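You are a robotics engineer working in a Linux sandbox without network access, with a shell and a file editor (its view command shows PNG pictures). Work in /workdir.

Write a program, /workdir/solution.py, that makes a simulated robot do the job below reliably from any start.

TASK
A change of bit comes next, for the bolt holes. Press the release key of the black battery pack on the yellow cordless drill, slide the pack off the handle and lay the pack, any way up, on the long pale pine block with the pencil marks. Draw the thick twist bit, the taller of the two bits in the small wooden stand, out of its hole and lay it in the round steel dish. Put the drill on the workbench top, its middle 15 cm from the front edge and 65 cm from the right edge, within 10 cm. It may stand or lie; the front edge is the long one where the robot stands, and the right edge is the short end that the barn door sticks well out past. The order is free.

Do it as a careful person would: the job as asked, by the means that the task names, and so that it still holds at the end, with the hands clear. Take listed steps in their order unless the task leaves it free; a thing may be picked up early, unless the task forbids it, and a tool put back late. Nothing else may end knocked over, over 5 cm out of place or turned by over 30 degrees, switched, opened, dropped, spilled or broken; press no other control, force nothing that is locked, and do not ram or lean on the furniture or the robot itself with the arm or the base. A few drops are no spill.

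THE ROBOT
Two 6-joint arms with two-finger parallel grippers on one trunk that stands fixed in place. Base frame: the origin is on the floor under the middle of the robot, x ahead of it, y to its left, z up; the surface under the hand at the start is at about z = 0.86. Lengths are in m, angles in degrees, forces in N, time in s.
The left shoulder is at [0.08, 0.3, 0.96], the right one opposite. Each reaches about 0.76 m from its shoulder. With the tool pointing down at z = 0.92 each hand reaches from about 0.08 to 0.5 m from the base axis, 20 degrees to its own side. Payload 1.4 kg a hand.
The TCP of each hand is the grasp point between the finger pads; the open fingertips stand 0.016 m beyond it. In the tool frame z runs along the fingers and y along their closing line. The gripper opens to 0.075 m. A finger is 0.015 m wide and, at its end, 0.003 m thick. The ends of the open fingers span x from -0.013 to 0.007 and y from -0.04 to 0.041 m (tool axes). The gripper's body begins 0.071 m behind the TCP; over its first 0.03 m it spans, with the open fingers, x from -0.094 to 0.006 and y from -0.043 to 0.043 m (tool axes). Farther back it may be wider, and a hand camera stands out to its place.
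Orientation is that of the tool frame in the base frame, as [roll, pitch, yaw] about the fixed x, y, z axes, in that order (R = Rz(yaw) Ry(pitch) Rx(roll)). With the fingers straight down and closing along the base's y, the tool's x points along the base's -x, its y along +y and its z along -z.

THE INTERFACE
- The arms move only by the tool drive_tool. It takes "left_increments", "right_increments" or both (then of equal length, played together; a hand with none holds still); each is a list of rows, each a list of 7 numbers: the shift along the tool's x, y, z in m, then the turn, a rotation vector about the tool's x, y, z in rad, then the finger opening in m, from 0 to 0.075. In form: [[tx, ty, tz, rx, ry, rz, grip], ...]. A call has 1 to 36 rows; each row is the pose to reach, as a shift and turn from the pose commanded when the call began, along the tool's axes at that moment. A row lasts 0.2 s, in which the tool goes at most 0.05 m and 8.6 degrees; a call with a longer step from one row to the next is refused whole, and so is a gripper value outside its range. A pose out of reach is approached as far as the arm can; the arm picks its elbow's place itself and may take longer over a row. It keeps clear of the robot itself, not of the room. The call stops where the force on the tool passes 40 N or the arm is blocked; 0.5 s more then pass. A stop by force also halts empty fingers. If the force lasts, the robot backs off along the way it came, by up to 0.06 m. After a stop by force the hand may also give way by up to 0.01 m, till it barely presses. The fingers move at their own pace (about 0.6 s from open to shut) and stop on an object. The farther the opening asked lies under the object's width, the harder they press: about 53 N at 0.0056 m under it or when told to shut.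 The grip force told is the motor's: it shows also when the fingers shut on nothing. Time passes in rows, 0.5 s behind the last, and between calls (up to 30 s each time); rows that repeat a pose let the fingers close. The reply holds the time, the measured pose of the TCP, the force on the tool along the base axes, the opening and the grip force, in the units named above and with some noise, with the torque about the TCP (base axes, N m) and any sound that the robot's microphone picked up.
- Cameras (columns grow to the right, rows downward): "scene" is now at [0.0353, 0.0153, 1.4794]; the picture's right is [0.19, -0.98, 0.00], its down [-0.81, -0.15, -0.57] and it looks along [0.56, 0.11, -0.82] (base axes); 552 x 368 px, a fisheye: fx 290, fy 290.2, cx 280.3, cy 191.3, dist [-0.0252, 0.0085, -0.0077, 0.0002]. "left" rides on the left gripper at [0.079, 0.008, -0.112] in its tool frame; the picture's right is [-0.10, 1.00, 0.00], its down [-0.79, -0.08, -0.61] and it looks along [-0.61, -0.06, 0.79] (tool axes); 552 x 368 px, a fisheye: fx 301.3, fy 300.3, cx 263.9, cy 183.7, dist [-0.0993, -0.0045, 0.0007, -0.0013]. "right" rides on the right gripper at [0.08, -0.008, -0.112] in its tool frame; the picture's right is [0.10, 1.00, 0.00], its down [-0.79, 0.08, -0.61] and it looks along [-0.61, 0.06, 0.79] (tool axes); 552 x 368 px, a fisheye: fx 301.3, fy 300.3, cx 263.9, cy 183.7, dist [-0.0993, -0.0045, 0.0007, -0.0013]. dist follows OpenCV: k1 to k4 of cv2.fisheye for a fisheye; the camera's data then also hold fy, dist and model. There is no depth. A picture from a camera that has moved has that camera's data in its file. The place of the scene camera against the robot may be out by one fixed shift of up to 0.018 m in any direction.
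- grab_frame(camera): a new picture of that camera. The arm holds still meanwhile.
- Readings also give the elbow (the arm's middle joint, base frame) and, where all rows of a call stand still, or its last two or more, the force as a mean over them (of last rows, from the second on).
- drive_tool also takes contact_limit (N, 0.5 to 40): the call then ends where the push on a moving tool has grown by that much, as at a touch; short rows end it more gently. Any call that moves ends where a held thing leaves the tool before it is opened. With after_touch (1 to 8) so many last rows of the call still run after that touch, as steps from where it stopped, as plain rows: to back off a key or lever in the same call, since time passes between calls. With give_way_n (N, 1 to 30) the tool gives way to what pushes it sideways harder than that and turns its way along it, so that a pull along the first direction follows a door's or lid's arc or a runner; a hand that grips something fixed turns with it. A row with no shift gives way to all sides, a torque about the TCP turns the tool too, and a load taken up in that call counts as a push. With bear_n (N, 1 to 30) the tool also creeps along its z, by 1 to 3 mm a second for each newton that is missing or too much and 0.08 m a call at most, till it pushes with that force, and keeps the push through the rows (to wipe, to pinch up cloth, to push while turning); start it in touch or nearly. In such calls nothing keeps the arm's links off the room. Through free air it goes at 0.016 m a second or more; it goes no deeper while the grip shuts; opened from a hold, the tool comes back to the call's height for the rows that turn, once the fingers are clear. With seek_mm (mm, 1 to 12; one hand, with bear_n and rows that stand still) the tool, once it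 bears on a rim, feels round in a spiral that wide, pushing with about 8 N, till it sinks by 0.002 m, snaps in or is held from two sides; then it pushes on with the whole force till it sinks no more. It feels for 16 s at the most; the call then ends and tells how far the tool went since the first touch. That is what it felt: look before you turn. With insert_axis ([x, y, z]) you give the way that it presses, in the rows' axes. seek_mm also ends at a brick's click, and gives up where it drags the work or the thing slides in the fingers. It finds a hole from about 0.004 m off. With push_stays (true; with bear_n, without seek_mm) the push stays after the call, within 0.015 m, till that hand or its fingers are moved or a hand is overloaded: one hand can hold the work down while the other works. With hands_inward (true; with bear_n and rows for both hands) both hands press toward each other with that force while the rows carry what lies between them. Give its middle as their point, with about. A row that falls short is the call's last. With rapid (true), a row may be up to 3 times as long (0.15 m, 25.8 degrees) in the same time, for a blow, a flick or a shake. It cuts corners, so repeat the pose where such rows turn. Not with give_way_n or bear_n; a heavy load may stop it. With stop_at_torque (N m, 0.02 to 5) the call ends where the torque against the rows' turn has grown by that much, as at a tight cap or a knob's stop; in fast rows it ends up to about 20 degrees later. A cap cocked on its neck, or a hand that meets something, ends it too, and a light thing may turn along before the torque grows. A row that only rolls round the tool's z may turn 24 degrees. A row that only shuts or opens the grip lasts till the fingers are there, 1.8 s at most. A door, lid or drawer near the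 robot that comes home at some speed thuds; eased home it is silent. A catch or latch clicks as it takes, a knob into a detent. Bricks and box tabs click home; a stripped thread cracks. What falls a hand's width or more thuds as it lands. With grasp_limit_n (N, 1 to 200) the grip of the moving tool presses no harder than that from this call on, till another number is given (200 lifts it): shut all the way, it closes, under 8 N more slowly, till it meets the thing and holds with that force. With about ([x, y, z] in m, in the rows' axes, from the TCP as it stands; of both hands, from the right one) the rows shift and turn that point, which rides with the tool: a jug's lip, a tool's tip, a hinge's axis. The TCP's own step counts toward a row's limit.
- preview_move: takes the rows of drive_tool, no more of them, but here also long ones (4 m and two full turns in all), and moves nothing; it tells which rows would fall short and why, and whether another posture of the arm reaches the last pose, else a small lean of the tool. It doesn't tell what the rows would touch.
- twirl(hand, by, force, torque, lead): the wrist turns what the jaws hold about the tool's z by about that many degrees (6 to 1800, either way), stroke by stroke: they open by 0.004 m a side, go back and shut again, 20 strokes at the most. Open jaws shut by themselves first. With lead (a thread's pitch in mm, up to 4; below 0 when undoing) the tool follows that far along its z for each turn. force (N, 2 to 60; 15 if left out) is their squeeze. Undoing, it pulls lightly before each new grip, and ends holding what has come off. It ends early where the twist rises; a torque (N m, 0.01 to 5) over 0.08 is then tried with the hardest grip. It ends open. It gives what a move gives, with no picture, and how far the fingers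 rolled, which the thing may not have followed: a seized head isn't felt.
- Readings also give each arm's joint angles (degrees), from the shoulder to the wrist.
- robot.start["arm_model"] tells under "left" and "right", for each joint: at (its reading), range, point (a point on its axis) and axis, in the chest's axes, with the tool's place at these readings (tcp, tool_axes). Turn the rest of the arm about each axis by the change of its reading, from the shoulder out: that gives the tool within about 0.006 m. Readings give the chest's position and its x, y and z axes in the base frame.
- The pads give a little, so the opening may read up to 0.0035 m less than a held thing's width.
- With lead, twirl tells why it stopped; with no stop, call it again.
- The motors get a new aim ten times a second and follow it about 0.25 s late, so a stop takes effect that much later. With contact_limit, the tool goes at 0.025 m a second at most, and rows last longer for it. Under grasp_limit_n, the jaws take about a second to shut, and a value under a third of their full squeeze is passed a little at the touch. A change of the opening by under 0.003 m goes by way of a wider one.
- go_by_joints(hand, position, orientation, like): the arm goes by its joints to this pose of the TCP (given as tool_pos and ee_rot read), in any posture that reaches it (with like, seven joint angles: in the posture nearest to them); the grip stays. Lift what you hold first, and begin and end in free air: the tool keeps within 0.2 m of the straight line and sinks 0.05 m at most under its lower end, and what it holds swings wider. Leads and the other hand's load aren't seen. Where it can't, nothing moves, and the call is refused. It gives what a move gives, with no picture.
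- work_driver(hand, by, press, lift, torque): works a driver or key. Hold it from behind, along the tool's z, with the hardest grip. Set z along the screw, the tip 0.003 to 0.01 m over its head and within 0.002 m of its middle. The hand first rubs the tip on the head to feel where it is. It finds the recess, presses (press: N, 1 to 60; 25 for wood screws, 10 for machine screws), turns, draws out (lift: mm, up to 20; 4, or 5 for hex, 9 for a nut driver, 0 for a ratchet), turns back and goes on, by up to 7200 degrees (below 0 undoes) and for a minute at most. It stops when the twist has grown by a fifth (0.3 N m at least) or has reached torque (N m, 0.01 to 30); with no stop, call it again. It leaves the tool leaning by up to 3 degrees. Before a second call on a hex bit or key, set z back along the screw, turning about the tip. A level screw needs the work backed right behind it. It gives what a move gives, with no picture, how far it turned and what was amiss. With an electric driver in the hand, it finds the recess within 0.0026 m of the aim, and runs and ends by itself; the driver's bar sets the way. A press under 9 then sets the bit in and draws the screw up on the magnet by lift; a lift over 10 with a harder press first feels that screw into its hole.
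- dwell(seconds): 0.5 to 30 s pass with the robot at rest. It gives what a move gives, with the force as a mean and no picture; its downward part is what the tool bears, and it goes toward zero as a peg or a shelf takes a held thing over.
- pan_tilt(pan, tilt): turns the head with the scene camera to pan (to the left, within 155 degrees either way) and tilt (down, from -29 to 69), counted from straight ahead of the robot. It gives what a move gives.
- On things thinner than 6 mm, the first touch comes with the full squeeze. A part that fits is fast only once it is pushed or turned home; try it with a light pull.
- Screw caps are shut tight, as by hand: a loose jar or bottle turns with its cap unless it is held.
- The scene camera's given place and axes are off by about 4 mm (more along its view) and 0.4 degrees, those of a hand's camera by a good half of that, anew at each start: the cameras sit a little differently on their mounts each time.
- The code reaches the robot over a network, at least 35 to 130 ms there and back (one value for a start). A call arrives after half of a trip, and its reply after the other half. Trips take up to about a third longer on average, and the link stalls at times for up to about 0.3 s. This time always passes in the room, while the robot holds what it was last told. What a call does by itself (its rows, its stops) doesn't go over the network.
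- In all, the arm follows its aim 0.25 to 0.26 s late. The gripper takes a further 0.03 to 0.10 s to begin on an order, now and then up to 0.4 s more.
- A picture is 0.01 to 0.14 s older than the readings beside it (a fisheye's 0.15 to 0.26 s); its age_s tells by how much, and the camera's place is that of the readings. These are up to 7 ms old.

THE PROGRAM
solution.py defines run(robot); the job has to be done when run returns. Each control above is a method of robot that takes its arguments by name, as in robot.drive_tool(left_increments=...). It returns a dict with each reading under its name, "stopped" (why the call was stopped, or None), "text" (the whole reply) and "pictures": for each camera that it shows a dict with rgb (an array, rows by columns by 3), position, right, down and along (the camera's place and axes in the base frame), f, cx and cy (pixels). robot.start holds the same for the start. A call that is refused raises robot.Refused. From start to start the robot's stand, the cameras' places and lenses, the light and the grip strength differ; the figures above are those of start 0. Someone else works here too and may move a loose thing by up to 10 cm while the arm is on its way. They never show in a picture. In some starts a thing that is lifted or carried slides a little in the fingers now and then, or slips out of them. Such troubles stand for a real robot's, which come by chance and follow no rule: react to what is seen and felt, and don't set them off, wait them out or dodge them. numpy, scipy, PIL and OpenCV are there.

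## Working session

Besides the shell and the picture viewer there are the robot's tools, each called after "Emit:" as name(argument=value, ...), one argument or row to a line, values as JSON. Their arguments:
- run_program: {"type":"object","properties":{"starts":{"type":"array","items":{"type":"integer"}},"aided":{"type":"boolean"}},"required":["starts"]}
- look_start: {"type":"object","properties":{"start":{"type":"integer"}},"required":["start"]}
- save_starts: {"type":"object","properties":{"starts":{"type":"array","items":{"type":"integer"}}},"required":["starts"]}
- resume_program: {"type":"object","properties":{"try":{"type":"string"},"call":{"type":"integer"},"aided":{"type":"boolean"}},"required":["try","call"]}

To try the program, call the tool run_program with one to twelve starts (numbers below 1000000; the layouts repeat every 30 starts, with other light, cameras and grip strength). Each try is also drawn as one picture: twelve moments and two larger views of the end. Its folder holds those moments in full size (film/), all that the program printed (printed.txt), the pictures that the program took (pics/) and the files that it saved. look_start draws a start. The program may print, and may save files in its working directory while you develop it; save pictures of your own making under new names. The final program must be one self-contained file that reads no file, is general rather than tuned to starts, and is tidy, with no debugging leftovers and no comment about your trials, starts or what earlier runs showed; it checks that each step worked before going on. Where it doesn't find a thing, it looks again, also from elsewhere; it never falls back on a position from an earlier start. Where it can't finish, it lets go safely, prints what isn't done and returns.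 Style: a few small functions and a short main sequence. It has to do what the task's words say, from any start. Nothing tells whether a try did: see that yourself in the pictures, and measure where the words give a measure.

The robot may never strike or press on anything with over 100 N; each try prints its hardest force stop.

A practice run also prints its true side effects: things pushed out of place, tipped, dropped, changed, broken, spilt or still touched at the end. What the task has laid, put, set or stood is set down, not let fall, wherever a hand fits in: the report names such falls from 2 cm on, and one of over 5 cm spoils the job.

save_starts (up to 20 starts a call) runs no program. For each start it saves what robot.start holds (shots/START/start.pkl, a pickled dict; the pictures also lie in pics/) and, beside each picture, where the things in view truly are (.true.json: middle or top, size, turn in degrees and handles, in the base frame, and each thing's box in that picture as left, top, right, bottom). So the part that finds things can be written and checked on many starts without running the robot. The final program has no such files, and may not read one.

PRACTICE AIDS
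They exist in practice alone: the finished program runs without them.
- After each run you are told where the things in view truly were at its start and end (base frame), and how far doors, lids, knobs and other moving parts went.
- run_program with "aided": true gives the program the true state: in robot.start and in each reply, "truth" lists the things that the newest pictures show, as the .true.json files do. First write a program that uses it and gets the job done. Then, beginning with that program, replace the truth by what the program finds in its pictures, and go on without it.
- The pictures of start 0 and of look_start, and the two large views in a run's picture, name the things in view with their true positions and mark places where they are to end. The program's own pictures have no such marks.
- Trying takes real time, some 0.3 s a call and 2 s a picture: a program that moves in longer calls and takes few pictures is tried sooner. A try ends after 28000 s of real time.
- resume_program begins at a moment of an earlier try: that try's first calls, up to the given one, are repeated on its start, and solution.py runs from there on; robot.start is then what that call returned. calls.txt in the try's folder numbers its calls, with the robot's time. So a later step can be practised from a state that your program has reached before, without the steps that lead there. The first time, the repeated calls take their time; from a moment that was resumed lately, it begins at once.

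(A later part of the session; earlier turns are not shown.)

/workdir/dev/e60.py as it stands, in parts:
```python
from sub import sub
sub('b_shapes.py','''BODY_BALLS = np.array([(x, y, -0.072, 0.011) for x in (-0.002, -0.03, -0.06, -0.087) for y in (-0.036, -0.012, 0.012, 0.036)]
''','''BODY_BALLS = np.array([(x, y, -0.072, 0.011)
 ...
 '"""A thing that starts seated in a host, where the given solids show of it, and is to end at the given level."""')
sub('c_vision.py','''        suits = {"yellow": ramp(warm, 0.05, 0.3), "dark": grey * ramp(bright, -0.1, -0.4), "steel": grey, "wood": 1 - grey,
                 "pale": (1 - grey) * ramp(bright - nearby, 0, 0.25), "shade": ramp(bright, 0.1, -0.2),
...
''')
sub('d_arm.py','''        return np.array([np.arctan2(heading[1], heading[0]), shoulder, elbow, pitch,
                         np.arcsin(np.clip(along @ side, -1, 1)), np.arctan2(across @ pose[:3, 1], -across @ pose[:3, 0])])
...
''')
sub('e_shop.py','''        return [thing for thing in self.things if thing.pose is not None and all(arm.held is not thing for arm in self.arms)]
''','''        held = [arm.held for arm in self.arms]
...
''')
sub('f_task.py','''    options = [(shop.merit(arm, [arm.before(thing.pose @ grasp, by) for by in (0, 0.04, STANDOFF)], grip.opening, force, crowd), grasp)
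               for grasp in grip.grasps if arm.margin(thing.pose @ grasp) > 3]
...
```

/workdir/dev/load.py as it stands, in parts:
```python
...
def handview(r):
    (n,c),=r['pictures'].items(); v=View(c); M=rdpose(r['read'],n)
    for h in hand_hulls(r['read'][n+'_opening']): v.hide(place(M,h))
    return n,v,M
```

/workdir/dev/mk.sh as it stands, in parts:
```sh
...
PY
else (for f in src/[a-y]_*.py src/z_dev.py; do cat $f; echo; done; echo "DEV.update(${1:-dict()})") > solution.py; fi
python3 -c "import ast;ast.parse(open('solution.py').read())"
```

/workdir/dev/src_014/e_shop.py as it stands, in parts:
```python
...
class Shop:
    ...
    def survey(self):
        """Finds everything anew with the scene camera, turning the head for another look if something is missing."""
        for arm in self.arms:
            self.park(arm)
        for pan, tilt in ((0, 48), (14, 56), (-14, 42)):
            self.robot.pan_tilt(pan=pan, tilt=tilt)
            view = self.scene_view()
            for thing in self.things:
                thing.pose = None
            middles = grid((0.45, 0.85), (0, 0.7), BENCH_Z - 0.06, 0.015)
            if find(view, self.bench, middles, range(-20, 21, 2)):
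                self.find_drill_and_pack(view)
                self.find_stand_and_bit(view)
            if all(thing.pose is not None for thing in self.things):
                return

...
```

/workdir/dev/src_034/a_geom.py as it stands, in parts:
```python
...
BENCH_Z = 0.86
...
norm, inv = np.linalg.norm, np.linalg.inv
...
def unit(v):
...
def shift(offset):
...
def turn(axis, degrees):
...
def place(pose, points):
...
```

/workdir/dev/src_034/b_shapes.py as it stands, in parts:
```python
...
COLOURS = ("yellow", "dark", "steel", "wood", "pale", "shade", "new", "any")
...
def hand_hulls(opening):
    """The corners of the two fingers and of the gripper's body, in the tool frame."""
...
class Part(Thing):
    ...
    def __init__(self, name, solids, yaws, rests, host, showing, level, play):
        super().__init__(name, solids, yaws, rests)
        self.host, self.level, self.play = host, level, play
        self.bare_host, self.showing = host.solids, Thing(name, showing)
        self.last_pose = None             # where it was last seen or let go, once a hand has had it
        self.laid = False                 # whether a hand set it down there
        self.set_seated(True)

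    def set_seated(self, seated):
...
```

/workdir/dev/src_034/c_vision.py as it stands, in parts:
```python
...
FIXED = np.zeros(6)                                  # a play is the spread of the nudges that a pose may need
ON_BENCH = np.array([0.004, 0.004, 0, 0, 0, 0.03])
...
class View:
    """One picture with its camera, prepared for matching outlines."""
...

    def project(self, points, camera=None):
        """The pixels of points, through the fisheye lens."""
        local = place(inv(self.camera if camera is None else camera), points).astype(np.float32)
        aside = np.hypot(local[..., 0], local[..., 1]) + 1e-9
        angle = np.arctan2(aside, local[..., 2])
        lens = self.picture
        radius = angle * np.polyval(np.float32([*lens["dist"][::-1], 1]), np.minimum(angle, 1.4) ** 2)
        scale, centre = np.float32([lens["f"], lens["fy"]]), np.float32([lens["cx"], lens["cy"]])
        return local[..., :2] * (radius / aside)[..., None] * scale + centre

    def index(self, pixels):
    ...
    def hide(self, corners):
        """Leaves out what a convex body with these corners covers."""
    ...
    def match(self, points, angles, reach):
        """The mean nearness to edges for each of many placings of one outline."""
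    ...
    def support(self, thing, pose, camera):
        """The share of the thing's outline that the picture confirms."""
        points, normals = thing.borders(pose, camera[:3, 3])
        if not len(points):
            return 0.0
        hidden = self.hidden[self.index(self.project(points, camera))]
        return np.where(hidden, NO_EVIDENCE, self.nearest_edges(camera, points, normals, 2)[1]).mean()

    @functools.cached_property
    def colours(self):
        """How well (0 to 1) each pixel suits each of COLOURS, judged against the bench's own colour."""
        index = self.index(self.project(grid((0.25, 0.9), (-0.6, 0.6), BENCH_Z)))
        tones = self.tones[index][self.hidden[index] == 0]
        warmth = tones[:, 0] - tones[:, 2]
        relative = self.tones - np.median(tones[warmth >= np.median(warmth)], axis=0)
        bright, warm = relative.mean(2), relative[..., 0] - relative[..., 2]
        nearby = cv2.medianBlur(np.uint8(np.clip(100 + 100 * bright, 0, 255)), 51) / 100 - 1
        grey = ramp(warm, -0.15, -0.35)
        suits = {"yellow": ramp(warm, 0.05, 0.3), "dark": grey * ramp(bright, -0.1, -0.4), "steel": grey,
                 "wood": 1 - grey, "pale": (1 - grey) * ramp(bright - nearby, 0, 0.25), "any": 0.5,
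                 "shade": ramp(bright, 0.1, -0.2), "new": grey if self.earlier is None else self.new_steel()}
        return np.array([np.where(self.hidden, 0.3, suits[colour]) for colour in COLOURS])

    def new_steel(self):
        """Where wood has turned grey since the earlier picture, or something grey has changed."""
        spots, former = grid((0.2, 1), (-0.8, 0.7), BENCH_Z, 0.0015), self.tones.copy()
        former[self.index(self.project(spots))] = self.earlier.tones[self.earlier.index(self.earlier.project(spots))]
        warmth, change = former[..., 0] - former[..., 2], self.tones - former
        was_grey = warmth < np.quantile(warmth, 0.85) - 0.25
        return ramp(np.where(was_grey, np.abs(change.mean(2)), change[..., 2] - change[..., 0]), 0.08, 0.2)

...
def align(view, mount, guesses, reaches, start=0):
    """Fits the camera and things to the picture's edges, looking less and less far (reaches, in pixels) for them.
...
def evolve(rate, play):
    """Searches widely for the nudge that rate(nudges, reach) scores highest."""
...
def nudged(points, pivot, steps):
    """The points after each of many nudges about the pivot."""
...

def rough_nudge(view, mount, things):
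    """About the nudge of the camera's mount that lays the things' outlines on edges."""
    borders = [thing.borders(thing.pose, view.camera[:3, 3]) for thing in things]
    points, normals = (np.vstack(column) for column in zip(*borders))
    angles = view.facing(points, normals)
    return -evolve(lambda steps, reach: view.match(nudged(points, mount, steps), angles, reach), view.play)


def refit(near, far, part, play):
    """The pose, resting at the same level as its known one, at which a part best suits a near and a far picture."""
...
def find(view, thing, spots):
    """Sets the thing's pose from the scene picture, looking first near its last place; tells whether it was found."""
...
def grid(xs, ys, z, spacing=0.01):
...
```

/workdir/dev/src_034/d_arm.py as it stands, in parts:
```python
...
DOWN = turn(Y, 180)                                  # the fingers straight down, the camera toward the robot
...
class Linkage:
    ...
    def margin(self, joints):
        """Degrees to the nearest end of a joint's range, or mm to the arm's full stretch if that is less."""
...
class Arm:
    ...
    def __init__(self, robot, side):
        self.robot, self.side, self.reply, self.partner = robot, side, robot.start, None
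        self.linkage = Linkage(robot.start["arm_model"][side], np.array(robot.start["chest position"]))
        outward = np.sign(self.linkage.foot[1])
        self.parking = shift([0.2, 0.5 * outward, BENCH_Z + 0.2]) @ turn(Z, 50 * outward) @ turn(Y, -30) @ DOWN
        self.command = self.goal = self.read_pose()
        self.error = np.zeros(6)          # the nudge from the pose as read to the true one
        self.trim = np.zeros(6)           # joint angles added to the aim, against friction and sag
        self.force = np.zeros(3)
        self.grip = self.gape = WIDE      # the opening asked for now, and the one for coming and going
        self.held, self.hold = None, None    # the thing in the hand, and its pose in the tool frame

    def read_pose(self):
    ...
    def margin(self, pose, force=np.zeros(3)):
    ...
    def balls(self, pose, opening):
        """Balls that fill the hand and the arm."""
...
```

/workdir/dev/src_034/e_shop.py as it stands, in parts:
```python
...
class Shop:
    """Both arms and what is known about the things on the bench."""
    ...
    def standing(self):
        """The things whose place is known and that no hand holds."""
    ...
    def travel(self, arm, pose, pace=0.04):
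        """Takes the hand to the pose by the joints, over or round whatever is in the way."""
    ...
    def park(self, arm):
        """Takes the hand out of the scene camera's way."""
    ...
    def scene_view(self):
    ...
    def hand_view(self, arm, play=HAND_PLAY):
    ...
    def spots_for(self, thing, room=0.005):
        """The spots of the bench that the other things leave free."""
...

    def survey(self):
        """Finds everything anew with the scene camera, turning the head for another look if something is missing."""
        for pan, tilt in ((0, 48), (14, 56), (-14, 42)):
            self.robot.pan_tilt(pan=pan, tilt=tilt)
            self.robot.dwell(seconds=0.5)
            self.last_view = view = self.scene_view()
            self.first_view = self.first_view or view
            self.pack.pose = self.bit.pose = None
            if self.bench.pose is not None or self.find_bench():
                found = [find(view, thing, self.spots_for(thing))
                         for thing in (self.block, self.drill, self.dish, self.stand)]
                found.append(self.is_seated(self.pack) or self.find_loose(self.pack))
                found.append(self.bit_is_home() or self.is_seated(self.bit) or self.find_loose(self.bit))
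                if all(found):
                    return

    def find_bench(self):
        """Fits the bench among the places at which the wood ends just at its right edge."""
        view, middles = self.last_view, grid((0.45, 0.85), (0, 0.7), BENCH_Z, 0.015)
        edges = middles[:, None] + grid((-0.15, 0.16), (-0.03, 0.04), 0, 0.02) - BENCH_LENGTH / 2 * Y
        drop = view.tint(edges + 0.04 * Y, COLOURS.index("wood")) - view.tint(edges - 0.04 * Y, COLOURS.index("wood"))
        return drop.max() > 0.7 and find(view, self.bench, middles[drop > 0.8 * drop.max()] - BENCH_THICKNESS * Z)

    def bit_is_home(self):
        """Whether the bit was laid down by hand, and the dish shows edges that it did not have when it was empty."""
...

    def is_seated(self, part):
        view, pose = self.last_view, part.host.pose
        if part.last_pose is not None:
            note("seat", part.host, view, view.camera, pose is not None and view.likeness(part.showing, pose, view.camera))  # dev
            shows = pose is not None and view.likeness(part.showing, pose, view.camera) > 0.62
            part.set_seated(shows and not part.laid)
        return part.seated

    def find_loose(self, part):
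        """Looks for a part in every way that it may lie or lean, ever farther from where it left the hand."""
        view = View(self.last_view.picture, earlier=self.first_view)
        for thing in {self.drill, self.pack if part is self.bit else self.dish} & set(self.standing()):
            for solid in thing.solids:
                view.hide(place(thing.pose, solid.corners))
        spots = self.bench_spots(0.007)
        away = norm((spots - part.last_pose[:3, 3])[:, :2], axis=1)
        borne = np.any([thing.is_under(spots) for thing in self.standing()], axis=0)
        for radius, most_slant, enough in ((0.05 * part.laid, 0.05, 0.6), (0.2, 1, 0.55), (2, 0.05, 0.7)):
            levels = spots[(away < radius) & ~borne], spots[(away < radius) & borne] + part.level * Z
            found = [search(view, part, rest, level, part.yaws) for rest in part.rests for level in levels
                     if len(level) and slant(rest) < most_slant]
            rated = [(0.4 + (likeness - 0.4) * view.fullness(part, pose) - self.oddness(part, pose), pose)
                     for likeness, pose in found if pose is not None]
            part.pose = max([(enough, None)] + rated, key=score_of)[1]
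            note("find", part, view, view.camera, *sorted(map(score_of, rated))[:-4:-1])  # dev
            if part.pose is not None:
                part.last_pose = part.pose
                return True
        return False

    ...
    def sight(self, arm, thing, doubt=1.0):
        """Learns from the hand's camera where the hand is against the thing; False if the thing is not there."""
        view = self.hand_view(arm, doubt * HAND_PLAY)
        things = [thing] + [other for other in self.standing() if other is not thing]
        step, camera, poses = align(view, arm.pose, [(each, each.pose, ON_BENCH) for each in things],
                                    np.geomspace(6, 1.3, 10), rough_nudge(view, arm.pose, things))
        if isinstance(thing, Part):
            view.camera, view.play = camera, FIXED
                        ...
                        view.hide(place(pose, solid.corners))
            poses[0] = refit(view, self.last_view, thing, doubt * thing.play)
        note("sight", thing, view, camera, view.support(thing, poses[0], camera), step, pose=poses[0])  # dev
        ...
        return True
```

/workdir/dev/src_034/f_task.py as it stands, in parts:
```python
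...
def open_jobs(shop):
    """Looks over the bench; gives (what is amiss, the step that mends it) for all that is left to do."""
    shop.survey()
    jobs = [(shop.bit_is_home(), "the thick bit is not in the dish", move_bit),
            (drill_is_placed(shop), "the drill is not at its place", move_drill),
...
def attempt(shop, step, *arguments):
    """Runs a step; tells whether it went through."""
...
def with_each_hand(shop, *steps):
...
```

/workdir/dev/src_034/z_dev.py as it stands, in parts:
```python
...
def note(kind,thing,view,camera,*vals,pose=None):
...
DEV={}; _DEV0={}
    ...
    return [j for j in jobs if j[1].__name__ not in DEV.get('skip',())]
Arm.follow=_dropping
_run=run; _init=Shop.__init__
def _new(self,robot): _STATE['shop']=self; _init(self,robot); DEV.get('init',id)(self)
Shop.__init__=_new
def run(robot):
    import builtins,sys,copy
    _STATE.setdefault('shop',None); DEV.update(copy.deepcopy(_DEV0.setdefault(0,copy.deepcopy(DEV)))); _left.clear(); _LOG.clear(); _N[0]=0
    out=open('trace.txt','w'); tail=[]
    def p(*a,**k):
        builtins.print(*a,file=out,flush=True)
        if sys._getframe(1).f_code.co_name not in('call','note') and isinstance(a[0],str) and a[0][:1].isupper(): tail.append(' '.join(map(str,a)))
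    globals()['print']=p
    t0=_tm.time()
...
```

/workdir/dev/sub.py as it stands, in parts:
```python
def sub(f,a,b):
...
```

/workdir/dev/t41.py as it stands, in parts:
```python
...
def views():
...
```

View /workdir/runs/034_start1010/film.png

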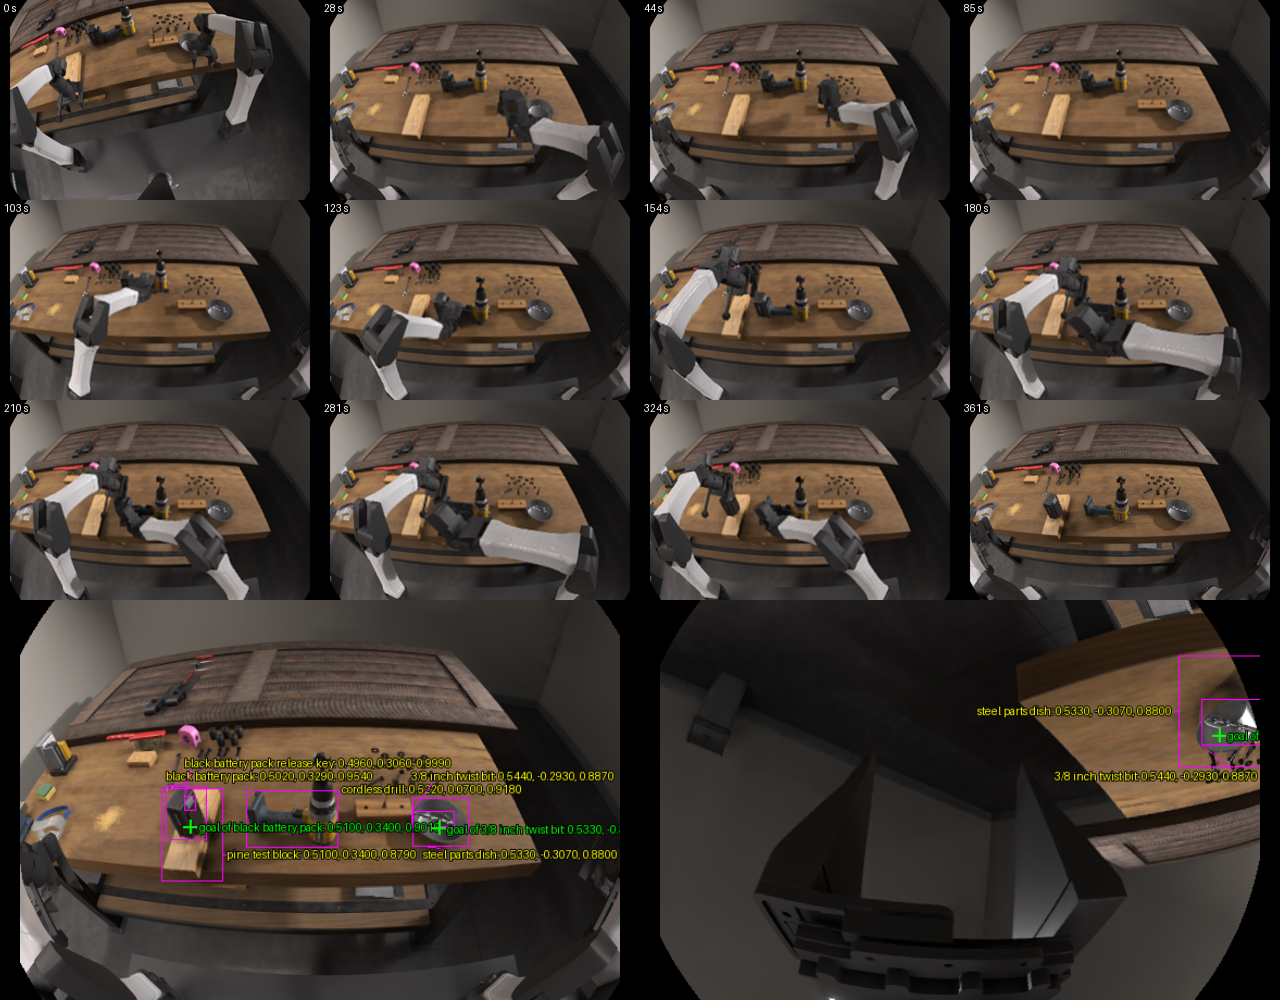

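```bash
cd /workdir/dev && cat > t60.py <<'EOF'
from load import *
import pickle
st=pickle.load(open('/workdir/shots/0/start.pkl','rb'))
class R: start=st
s=Shop(R); a=s.right
cam=np.array([0.08,-0.008,-0.112]); along=np.array([-.61,.06,.79]); down=np.array([-.79,.08,-.61])
for x,y,z,yaw,lean,roll in [(.45,-.5,1.15,-30,35,-90),(.48,-.52,1.15,-30,40,-100),(.45,-.5,1.15,-20,35,-95),(.5,-.5,1.15,-25,40,-105),(.45,-.55,1.15,-20,35,-100)]:
        p=shift([x,y,z])@turn(Z,yaw)@turn(Y,-lean)@DOWN@turn(Z,roll)
        c=place(p,cam); H=[]
        for k in (0,.3,.65):
            d=p[:3,:3]@unit(along+k*down); H.append((c+d*(0.86-c[2])/d[2]).round(2)[:2].tolist())
        b=a.balls(p,.075); print((x,y,z,yaw,lean,roll),round(a.margin(p)),c.round(2),H,(b[:45,2]-b[:45,3]).min().round(3))
EOF
python3 t60.py
```

```text
(0.45, -0.5, 1.15, -30, 35, -90) 14 [ 0.36 -0.54  1.25] [[0.73, -0.36], [0.83, -0.12], [1.04, 0.36]] 1.114
(0.48, -0.52, 1.15, -30, 40, -100) 24 [ 0.39 -0.56  1.25] [[0.74, -0.38], [0.77, -0.18], [0.83, 0.17]] 1.111
(0.45, -0.5, 1.15, -20, 35, -95) 17 [ 0.37 -0.56  1.25] [[0.67, -0.31], [0.7, -0.08], [0.75, 0.35]] 1.113
(0.5, -0.5, 1.15, -25, 40, -105) 19 [ 0.42 -0.55  1.25] [[0.72, -0.35], [0.71, -0.16], [0.7, 0.14]] 1.111
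(0.45, -0.55, 1.15, -20, 35, -100) 10 [ 0.38 -0.61  1.25] [[0.65, -0.37], [0.65, -0.16], [0.66, 0.21]] 1.113
```

```bash
cd /workdir/dev && cat > t60.py <<'EOF'
from load import *
import pickle
st=pickle.load(open('/workdir/shots/0/start.pkl','rb'))
class R: start=st
s=Shop(R); a=s.right
v=View(st['pictures']['right']); M=a.read_pose()
for h in hand_hulls(.075): v.hide(place(M,h))
mount=inv(M)@v.camera
G=grid((.35,.8),(-.5,.1),.87,.03)
out=[]
for x,y,z,yaw,lean,roll in itertools.product((.35,.45,.55),(-.55,-.45,-.35),(1.15,1.2),(-20,0,20,40,60),(30,40,50,60),range(-180,1,15)):
        p=shift([x,y,z])@turn(Z,yaw)@turn(Y,-lean)@DOWN@turn(Z,roll)
        m=a.margin(p)
        if m>10:
            c=p@mount; seen=v.hidden[v.index(v.project(G,c))]==0
            out.append((round(seen.mean(),2),round(norm(G-c[:3,3],axis=1).mean(),2),(x,y,z,yaw,lean,roll),round(m),c[:3,3].round(2).tolist()))
for x in (.35,.45,.55):
    for o in sorted([o for o in out if o[2][0]==x],reverse=True)[:4]: print(*o)
EOF
python3 t60.py
```

```text
1.0 0.63 (0.35, -0.55, 1.15, 0, 60, -45) 37 [0.23, -0.61, 1.16]
0.98 0.65 (0.35, -0.55, 1.2, 0, 60, -45) 24 [0.23, -0.61, 1.21]
0.98 0.63 (0.35, -0.55, 1.15, 0, 50, -30) 20 [0.22, -0.6, 1.17]
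0.96 0.65 (0.35, -0.55, 1.2, -20, 50, -45) 21 [0.22, -0.57, 1.23]
0.94 0.58 (0.45, -0.55, 1.15, 0, 60, -45) 46 [0.33, -0.61, 1.16]
0.92 0.59 (0.45, -0.55, 1.15, 20, 60, -45) 22 [0.36, -0.65, 1.16]
0.92 0.59 (0.45, -0.55, 1.15, 0, 50, -45) 27 [0.33, -0.61, 1.18]
0.9 0.61 (0.45, -0.55, 1.2, 0, 60, -45) 32 [0.33, -0.61, 1.21]
0.79 0.54 (0.55, -0.45, 1.2, 20, 60, -60) 20 [0.47, -0.56, 1.23]
0.75 0.56 (0.55, -0.55, 1.15, 0, 60, -60) 40 [0.44, -0.62, 1.18]
0.74 0.53 (0.55, -0.45, 1.2, 0, 60, -60) 36 [0.44, -0.52, 1.23]
0.73 0.54 (0.55, -0.55, 1.15, 0, 60, -45) 33 [0.43, -0.61, 1.16]
```

```bash
cd /workdir/dev && cat > e61.py <<'EOF'
from sub import sub
sub('d_arm.py','''        self.command = self.goal = self.read_pose()
''','''        self.lookout = shift([0.45, 0.5 * outward, BENCH_Z + 0.31]) @ turn(Y, -50) @ DOWN @ turn(Z, 50 * outward)
        self.command = self.goal = self.read_pose()
''')
s=open('/workdir/src/e_shop.py').read()
old=s[s.index('    def survey(self):'):s.index('    def find_bench')]
sub('e_shop.py',old,'''    def views(self):
        """Pictures of the bench: from the head, turned in several ways, and then from each side with a hand."""
        for pan, tilt in ((0, 48), (14, 56), (-14, 42)):
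            self.robot.pan_tilt(pan=pan, tilt=tilt)
            self.robot.dwell(seconds=0.5)
            self.last_view = self.scene_view()
            self.first_view = self.first_view or self.last_view
            yield self.last_view
        for arm in self.arms if self.standing() else ():
            self.travel(arm, arm.lookout)
            view = self.hand_view(arm)
            self.park(arm)
            view.camera, view.play = locate(view, arm.lookout, self.standing())[1], FIXED
            yield view

    def survey(self):
        """Finds everything anew, looking again from elsewhere for what is missing."""
        self.pack.pose = self.bit.pose = None
        missing = self.things
        for view in self.views():
            if self.bench.pose is not None or self.find_bench(view):
                missing = [thing for thing in missing if not self.look_for(thing, view)]
            if not missing:
                return

    def look_for(self, thing, view):
        if not isinstance(thing, Part):
            return find(view, thing, self.spots_for(thing))
        return thing is self.bit and self.bit_is_home() or self.is_seated(thing, view) or self.find_loose(thing, view)

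''')
sub('e_shop.py','def find_bench(self):','def find_bench(self, view):')
sub('e_shop.py','view, middles = self.last_view, grid(','middles = grid(')
sub('e_shop.py','''    def is_seated(self, part):
        view, pose = self.last_view, part.host.pose
''','''    def is_seated(self, part, view):
        pose = part.host.pose
''')
sub('e_shop.py','def find_loose(self, part):','def find_loose(self, part, view):')
sub('e_shop.py','''        view = View(self.last_view.picture, earlier=self.first_view)
''','''        part.far_view, view = view, View(view.picture, earlier=self.first_view)
        view.camera = part.far_view.camera
''')
sub('e_shop.py','refit(view, self.last_view, thing','refit(view, thing.far_view, thing')
sub('e_shop.py','''        step, camera, poses = align(view, arm.pose, [(each, each.pose, ON_BENCH) for each in things],
                                    np.geomspace(6, 1.3, 10), rough_nudge(view, arm.pose, things))
''','''        step, camera, poses = locate(view, arm.pose, things)
''')
sub('c_vision.py','''def rough_nudge(view, mount, things):
    """About the nudge of the camera's mount that lays the things' outlines on edges."""
''','''def locate(view, mount, things):
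    """Aligns a hand's camera, which may be well off, with things whose places are roughly known."""
''')
sub('c_vision.py','''    return -evolve(lambda steps, reach: view.match(nudged(points, mount, steps), angles, reach), view.play)
''','''    rough = -evolve(lambda steps, reach: view.match(nudged(points, mount, steps), angles, reach), view.play)
    return align(view, mount, [(thing, thing.pose, ON_BENCH) for thing in things], np.geomspace(6, 1.3, 10), rough)
''')
sub('b_shapes.py','''        self.laid = False                 # whether a hand set it down there
''','''        self.laid = False                 # whether a hand set it down there
        self.far_view = None              # the view in which it was last looked for
''')
sub('f_task.py','''    shop.survey()
''','''    attempt(shop, Shop.survey)
''')
sub('z_dev.py','''Arm.follow=_dropping
''','''Arm.follow=_dropping
_lf=Shop.look_for
def _blind(self,thing,view):
    if view.camera[2,3]>1.35 and (thing.name in DEV.get('blind',()) and not getattr(thing,'seated',0) and not getattr(thing,'laid',0)):
        thing.pose=None; return False
    return _lf(self,thing,view)
Shop.look_for=_blind
def sides(s):
    with_each_hand(s, rise, Shop.park); s.survey()
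    for v in list(s.views())[3:]: note('side',s.drill,v,v.camera)
    raise SystemError
''')
EOF
python3 e61.py && cd .. && dev/mk.sh "dict(init=sides)"
```

```text
(no output)
```

Emit:
run_program(
  starts=[0,5,7],
  aided=true,
)

```text
start 0: the program ran to its end; ended at 50 s after 24 calls; force stops 0; side effects: none; picture: runs/035_start0/film.png
truly, at the start (base frame, m): cordless drill middle [0.72, 0.125, 0.918], turned -180.0 degrees; black battery pack middle [0.72, 0.249, 0.924], turned -180.0 degrees; pine test block middle [0.51, 0.39, 0.879], turned -90.0 degrees; 3/8 inch twist bit middle [0.58, -0.062, 0.933], turned 180.0 degrees; steel parts dish middle [0.535, -0.259, 0.88], turned 180.0 degrees; workbench top top [0.695, 0.39, 0.86], turned -180.0 degrees; bit stand middle [0.58, -0.11, 0.877], turned -90.0 degrees; 1/8 inch pilot bit middle [0.58, -0.11, 0.915], turned 180.0 degrees; hex bolt middle [0.682, -0.288, 0.888], turned -163.0 degrees; hex bolt middle [0.702, -0.223, 0.866], turned -109.0 degrees; hex bolt middle [0.703, -0.171, 0.866], turned 83.0 degrees; hex bolt middle [0.702, -0.104, 0.866], turned -143.0 degrees; hex nut middle [0.751, -0.194, 0.864], turned -134.0 degrees; flat washer middle [0.778, -0.161, 0.861], turned -125.0 degrees; hex nut middle [0.774, -0.122, 0.864], turned -111.0 degrees; flat washer middle [0.804, -0.189, 0.861], turned -136.0 degrees
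truly, at the end (base frame, m): cordless drill middle [0.72, 0.125, 0.918], turned -180.0 degrees; black battery pack middle [0.72, 0.249, 0.924], turned -180.0 degrees; pine test block middle [0.51, 0.39, 0.879], turned -90.0 degrees; 3/8 inch twist bit middle [0.58, -0.062, 0.933], turned 180.0 degrees; steel parts dish middle [0.535, -0.259, 0.88], turned 180.0 degrees; workbench top top [0.695, 0.39, 0.86], turned -180.0 degrees
truly, parts that move: black battery pack release key turns from 0 (shut) to 9 (open) degrees: -0 at the start, -0 to -0 on the way, -0 at the end
Traceback (most recent call last):
  File "solution.py", line 1479, in run
    try: _run(_Spy(robot))
         ~~~~^^^^^^^^^^^^^
  File "solution.py", line 1380, in run
    shop, tried = Shop(robot), []
                  ~~~~^^^^^^^
  File "solution.py", line 1468, in _new
    def _new(self,robot): _STATE['shop']=self; _init(self,robot); DEV.get('init',id)(self)
                                                                  ~~~~~~~~~~~~~~~~~~^^^^^^
  File "solution.py", line 1466, in sides
    raise SystemError
SystemError

start 5: the program ran to its end; ended at 51 s after 24 calls; force stops 0; side effects: none; picture: runs/035_start5/film.png
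truly, at the start (base frame, m): cordless drill middle [0.62, -0.025, 0.918], turned -180.0 degrees; black battery pack middle [0.62, 0.099, 0.924], turned -180.0 degrees; pine test block middle [0.41, 0.24, 0.879], turned -90.0 degrees; 3/8 inch twist bit middle [0.48, -0.212, 0.933], turned 180.0 degrees; steel parts dish middle [0.435, -0.409, 0.88], turned 180.0 degrees; workbench top top [0.595, 0.24, 0.86], turned -180.0 degrees; bit stand middle [0.48, -0.26, 0.877], turned -90.0 degrees; 9/16 inch spanner middle [0.665, 0.395, 0.864], turned -172.0 degrees; hex bolt middle [0.603, -0.321, 0.866], turned 83.0 degrees; hex bolt middle [0.602, -0.254, 0.866], turned -143.0 degrees; hex bolt middle [0.602, -0.373, 0.866], turned -109.0 degrees; hex bolt middle [0.582, -0.438, 0.888], turned -163.0 degrees; hex nut middle [0.651, -0.344, 0.864], turned -134.0 degrees; lag screw middle [0.718, 0.327, 0.866], turned -93.0 degrees; drill gear slider middle [0.62, -0.133, 0.916], slid to -0.0 (shut 0.0, open 0.012); hex nut middle [0.638, -0.432, 0.864], turned 180.0 degrees
truly, at the end (base frame, m): cordless drill middle [0.62, -0.025, 0.918], turned -180.0 degrees; black battery pack middle [0.62, 0.099, 0.924], turned -180.0 degrees; pine test block middle [0.41, 0.24, 0.879], turned -90.0 degrees; 3/8 inch twist bit middle [0.48, -0.212, 0.933], turned 180.0 degrees; steel parts dish middle [0.435, -0.409, 0.88], turned 180.0 degrees; workbench top top [0.595, 0.24, 0.86], turned -180.0 degrees; 1/8 inch pilot bit middle [0.48, -0.26, 0.915], turned 180.0 degrees; bit stand middle [0.48, -0.26, 0.877], turned -90.0 degrees; hex bolt middle [0.582, -0.438, 0.888], turned -163.0 degrees; safety goggles middle [0.42, 0.84, 0.897], turned -80.0 degrees
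truly, parts that move: drill gear slider slides from 0 (shut) to 12 (open) mm: -0 at the start, -0 to -0 on the way, -0 at the end; black battery pack release key turns from 0 (shut) to 9 (open) degrees: -0 at the start, -0 to -0 on the way, -0 at the end
Traceback (most recent call last):
  File "solution.py", line 1479, in run
    try: _run(_Spy(robot))
         ~~~~^^^^^^^^^^^^^
  File "solution.py", line 1380, in run
    shop, tried = Shop(robot), []
                  ~~~~^^^^^^^
  File "solution.py", line 1468, in _new
    def _new(self,robot): _STATE['shop']=self; _init(self,robot); DEV.get('init',id)(self)
                                                                  ~~~~~~~~~~~~~~~~~~^^^^^^
  File "solution.py", line 1466, in sides
    raise SystemError
SystemError

start 7: the program ran to its end; ended at 51 s after 24 calls; force stops 0; side effects: none; picture: runs/035_start7/film.png
truly, at the start (base frame, m): cordless drill middle [0.67, 0.075, 0.918], turned -180.0 degrees; black battery pack middle [0.67, 0.199, 0.924], turned -180.0 degrees; pine test block middle [0.46, 0.34, 0.879], turned -90.0 degrees; 3/8 inch twist bit middle [0.53, -0.112, 0.933], turned 180.0 degrees; steel parts dish middle [0.485, -0.309, 0.88], turned 180.0 degrees; workbench top top [0.645, 0.34, 0.86], turned -180.0 degrees; bit stand middle [0.53, -0.16, 0.877], turned -90.0 degrees; 1/8 inch pilot bit middle [0.53, -0.16, 0.915], turned 180.0 degrees; black battery pack release key middle [0.67, 0.177, 0.97], turned to -0.0 degrees (shut 0.0, open 9.0); drill trigger middle [0.67, 0.062, 0.935], slid to -0.0 (shut 0.0, open 0.009); hex bolt middle [0.632, -0.338, 0.888], turned -163.0 degrees; drill direction switch middle [0.665, 0.039, 0.923], slid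 to 0.005 (shut -0.005, open 0.005); hex bolt middle [0.652, -0.273, 0.866], turned -109.0 degrees; hex bolt middle [0.653, -0.221, 0.866], turned 83.0 degrees; drill clutch collar middle [0.67, 0.003, 0.992], turned to 0.0 degrees (shut 0.0, open 240.0); hex bolt middle [0.652, -0.154, 0.866], turned -143.0 degrees
truly, at the end (base frame, m): cordless drill middle [0.67, 0.075, 0.918], turned -180.0 degrees; black battery pack middle [0.67, 0.199, 0.924], turned -180.0 degrees; pine test block middle [0.46, 0.34, 0.879], turned -90.0 degrees; 3/8 inch twist bit middle [0.53, -0.112, 0.933], turned 180.0 degrees; steel parts dish middle [0.485, -0.309, 0.88], turned 180.0 degrees; workbench top top [0.645, 0.34, 0.86], turned -180.0 degrees
truly, parts that move: black battery pack release key turns from 0 (shut) to 9 (open) degrees: -0 at the start, -0 to -0 on the way, -0 at the end; drill trigger slides from 0 (shut) to 9 (open) mm: -0 at the start, -0 to -0 on the way, -0 at the end; drill direction switch slides from -5 (shut) to 5 (open) mm: 5 at the start, 5 to 5 on the way, 5 at the end; drill clutch collar turns from 0 (shut) to 240 (open) degrees: 0 at the start, 0 to 0 on the way, 0 at the end; drill gear slider slides from 0 (shut) to 12 (open) mm: -0 at the start, -0 to -0 on the way, -0 at the end; drill chuck turns from 0 (shut) to 360 (open) degrees: 0 at the start, 0 to 0 on the way, 0 at the end; chuck sleeve turns from 0 (shut) to 180 (open) degrees: 0 at the start, 0 to 0 on the way, 0 at the end
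Traceback (most recent call last):
  File "solution.py", line 1479, in run
    try: _run(_Spy(robot))
         ~~~~^^^^^^^^^^^^^
  File "solution.py", line 1380, in run
    shop, tried = Shop(robot), []
                  ~~~~^^^^^^^
  File "solution.py", line 1468, in _new
    def _new(self,robot): _STATE['shop']=self; _init(self,robot); DEV.get('init',id)(self)
                                                                  ~~~~~~~~~~~~~~~~~~^^^^^^
  File "solution.py", line 1466, in sides
    raise SystemError
SystemError
```

```bash
cd /workdir/dev; grep side ../runs/035_start0/trace.txt; python3 - <<'EOF'
import cv2,glob,numpy as np
R=[np.hstack([cv2.imread(f) for f in sorted(glob.glob(f'/workdir/runs/035_start{s}/n0*.png'))[-2:]]) for s in (0,5)]
cv2.imwrite('/workdir/pics/m.png',np.vstack(R))
EOF
```

```text
[6] side drill [0.717 0.119 0.859] [-1.  0. -1.]
[7] side drill [0.717 0.119 0.859] [-1.  0. -1.]
  File "solution.py", line 1466, in sides
```

View /workdir/pics/m.png

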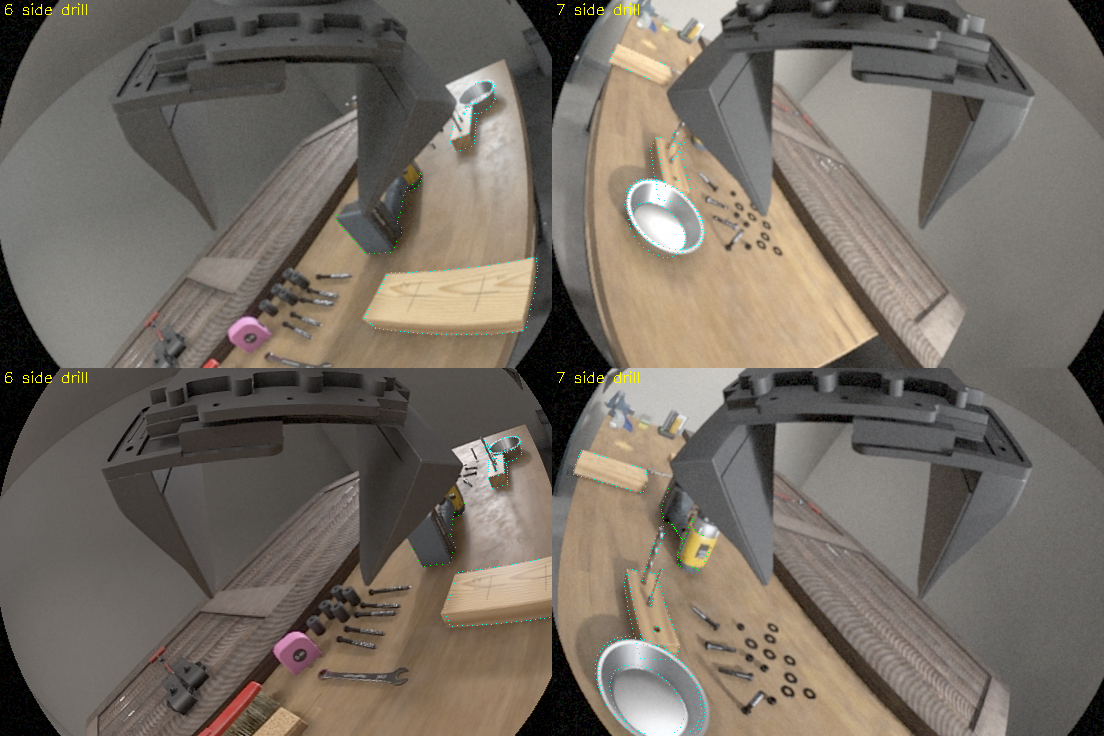

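```bash
cd /workdir/dev && cat > t60.py <<'EOF'
from load import *
import pickle
st=pickle.load(open('/workdir/shots/0/start.pkl','rb'))
class R: start=st
s=Shop(R); a=s.right
v=View(st['pictures']['right']); M=a.read_pose()
for h in hand_hulls(.075): v.hide(place(M,h))
mount=inv(M)@v.camera
G=np.vstack([grid((.35,.78),(-.48,.2),.87,.03),grid((.5,.78),(-.2,.2),.98,.03)])
out=[]
for x,y,z,yaw,lean,roll in itertools.product((.3,.38,.46),(-.55,-.45,-.35),(1.17,1.25),range(-30,61,15),range(30,91,15),range(-180,1,15)):
        p=shift([x,y,z])@turn(Z,yaw)@turn(Y,-lean)@DOWN@turn(Z,roll)
        m=a.margin(p)
        if m>10:
            c=p@mount; seen=v.hidden[v.index(v.project(G,c))]==0
            out.append((round(seen.mean(),2),round(norm(G-c[:3,3],axis=1).mean(),2),(x,y,z,yaw,lean,roll),round(m),c[:3,3].round(2).tolist()))
for x in (.3,.38,.46):
    for o in sorted([o for o in out if o[2][0]==x],key=lambda o:o[0]-o[1],reverse=True)[:4]: print(*o)
EOF
python3 t60.py
```

```text
1.0 0.71 (0.3, -0.55, 1.17, 0, 75, -45) 24 [0.18, -0.61, 1.15]
0.88 0.59 (0.3, -0.35, 1.17, -30, 45, -30) 11 [0.17, -0.33, 1.2]
0.94 0.65 (0.3, -0.45, 1.17, -15, 45, -30) 17 [0.17, -0.46, 1.2]
0.87 0.59 (0.3, -0.35, 1.17, -30, 60, -45) 28 [0.16, -0.34, 1.18]
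0.95 0.67 (0.38, -0.55, 1.17, 0, 75, -45) 38 [0.26, -0.61, 1.15]
0.83 0.56 (0.38, -0.35, 1.17, -15, 45, -30) 20 [0.25, -0.36, 1.2]
0.98 0.72 (0.38, -0.55, 1.25, 0, 60, -45) 12 [0.26, -0.61, 1.26]
0.87 0.61 (0.38, -0.45, 1.17, -15, 45, -30) 22 [0.25, -0.46, 1.2]
0.85 0.58 (0.46, -0.45, 1.17, 0, 45, -30) 17 [0.33, -0.5, 1.2]
0.91 0.65 (0.46, -0.55, 1.17, 15, 75, -45) 30 [0.36, -0.64, 1.15]
0.91 0.66 (0.46, -0.55, 1.17, 15, 60, -30) 21 [0.35, -0.63, 1.17]
0.82 0.58 (0.46, -0.45, 1.17, 30, 90, -60) 18 [0.4, -0.57, 1.14]
```

```bash
cd /workdir/dev && cat > e62.py <<'EOF'
from sub import sub
sub('d_arm.py','shift([0.45, 0.5 * outward, BENCH_Z + 0.31]) @ turn(Y, -50) @ DOWN @ turn(Z, 50 * outward)','shift([0.45, 0.45 * outward, BENCH_Z + 0.31]) @ turn(Y, -45) @ DOWN @ turn(Z, 32 * outward)')
sub('e_shop.py','''        part.far_view, view = view, View(view.picture, earlier=self.first_view)
        view.camera = part.far_view.camera
''','''        part.far_view, view = view, view.against(self.first_view)
''')
sub('c_vision.py','''    def project(self, points, camera=None):
''','''    def against(self, earlier):
        """A copy of this view that tells what is new since the earlier one."""
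        view = View(self.picture, self.play, earlier)
        view.camera, view.hidden = self.camera, self.hidden.copy()
        return view

    def project(self, points, camera=None):
''')
sub('c_vision.py','''        spots, former = grid((0.2, 1), (-0.8, 0.7), BENCH_Z, 0.0015), self.tones.copy()
        former[self.index(self.project(spots))] = self.earlier.tones[self.earlier.index(self.earlier.project(spots))]
''','''        spots, former, earlier = grid((0.2, 1), (-0.8, 0.7), BENCH_Z, 0.001), self.tones.copy(), self.earlier
        recast = self.bench_tone() - earlier.bench_tone()
        former[self.index(self.project(spots))] = earlier.tones[earlier.index(earlier.project(spots))] + recast
''')
sub('c_vision.py','''    @functools.cached_property
    def colours(self):
        """How well (0 to 1) each pixel suits each of COLOURS, judged against the bench's own colour."""
        index = self.index(self.project(grid((0.25, 0.9), (-0.6, 0.6), BENCH_Z)))
        tones = self.tones[index][self.hidden[index] == 0]
        warmth = tones[:, 0] - tones[:, 2]
        relative = self.tones - np.median(tones[warmth >= np.median(warmth)], axis=0)
''','''    def bench_tone(self):
        index = self.index(self.project(grid((0.25, 0.9), (-0.6, 0.6), BENCH_Z)))
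        tones = self.tones[index][self.hidden[index] == 0]
        warmth = tones[:, 0] - tones[:, 2]
        return np.median(tones[warmth >= np.median(warmth)], axis=0)

    @functools.cached_property
    def colours(self):
        """How well (0 to 1) each pixel suits each of COLOURS, judged against the bench's own colour."""
        relative = self.tones - self.bench_tone()
''')
EOF
python3 e62.py && cd .. && dev/mk.sh "dict(blind=['dish','pine block','thick bit','pack'],bit=[(.1,.2)],pack=[(.13,.2)])"
```

```text
(no output)
```

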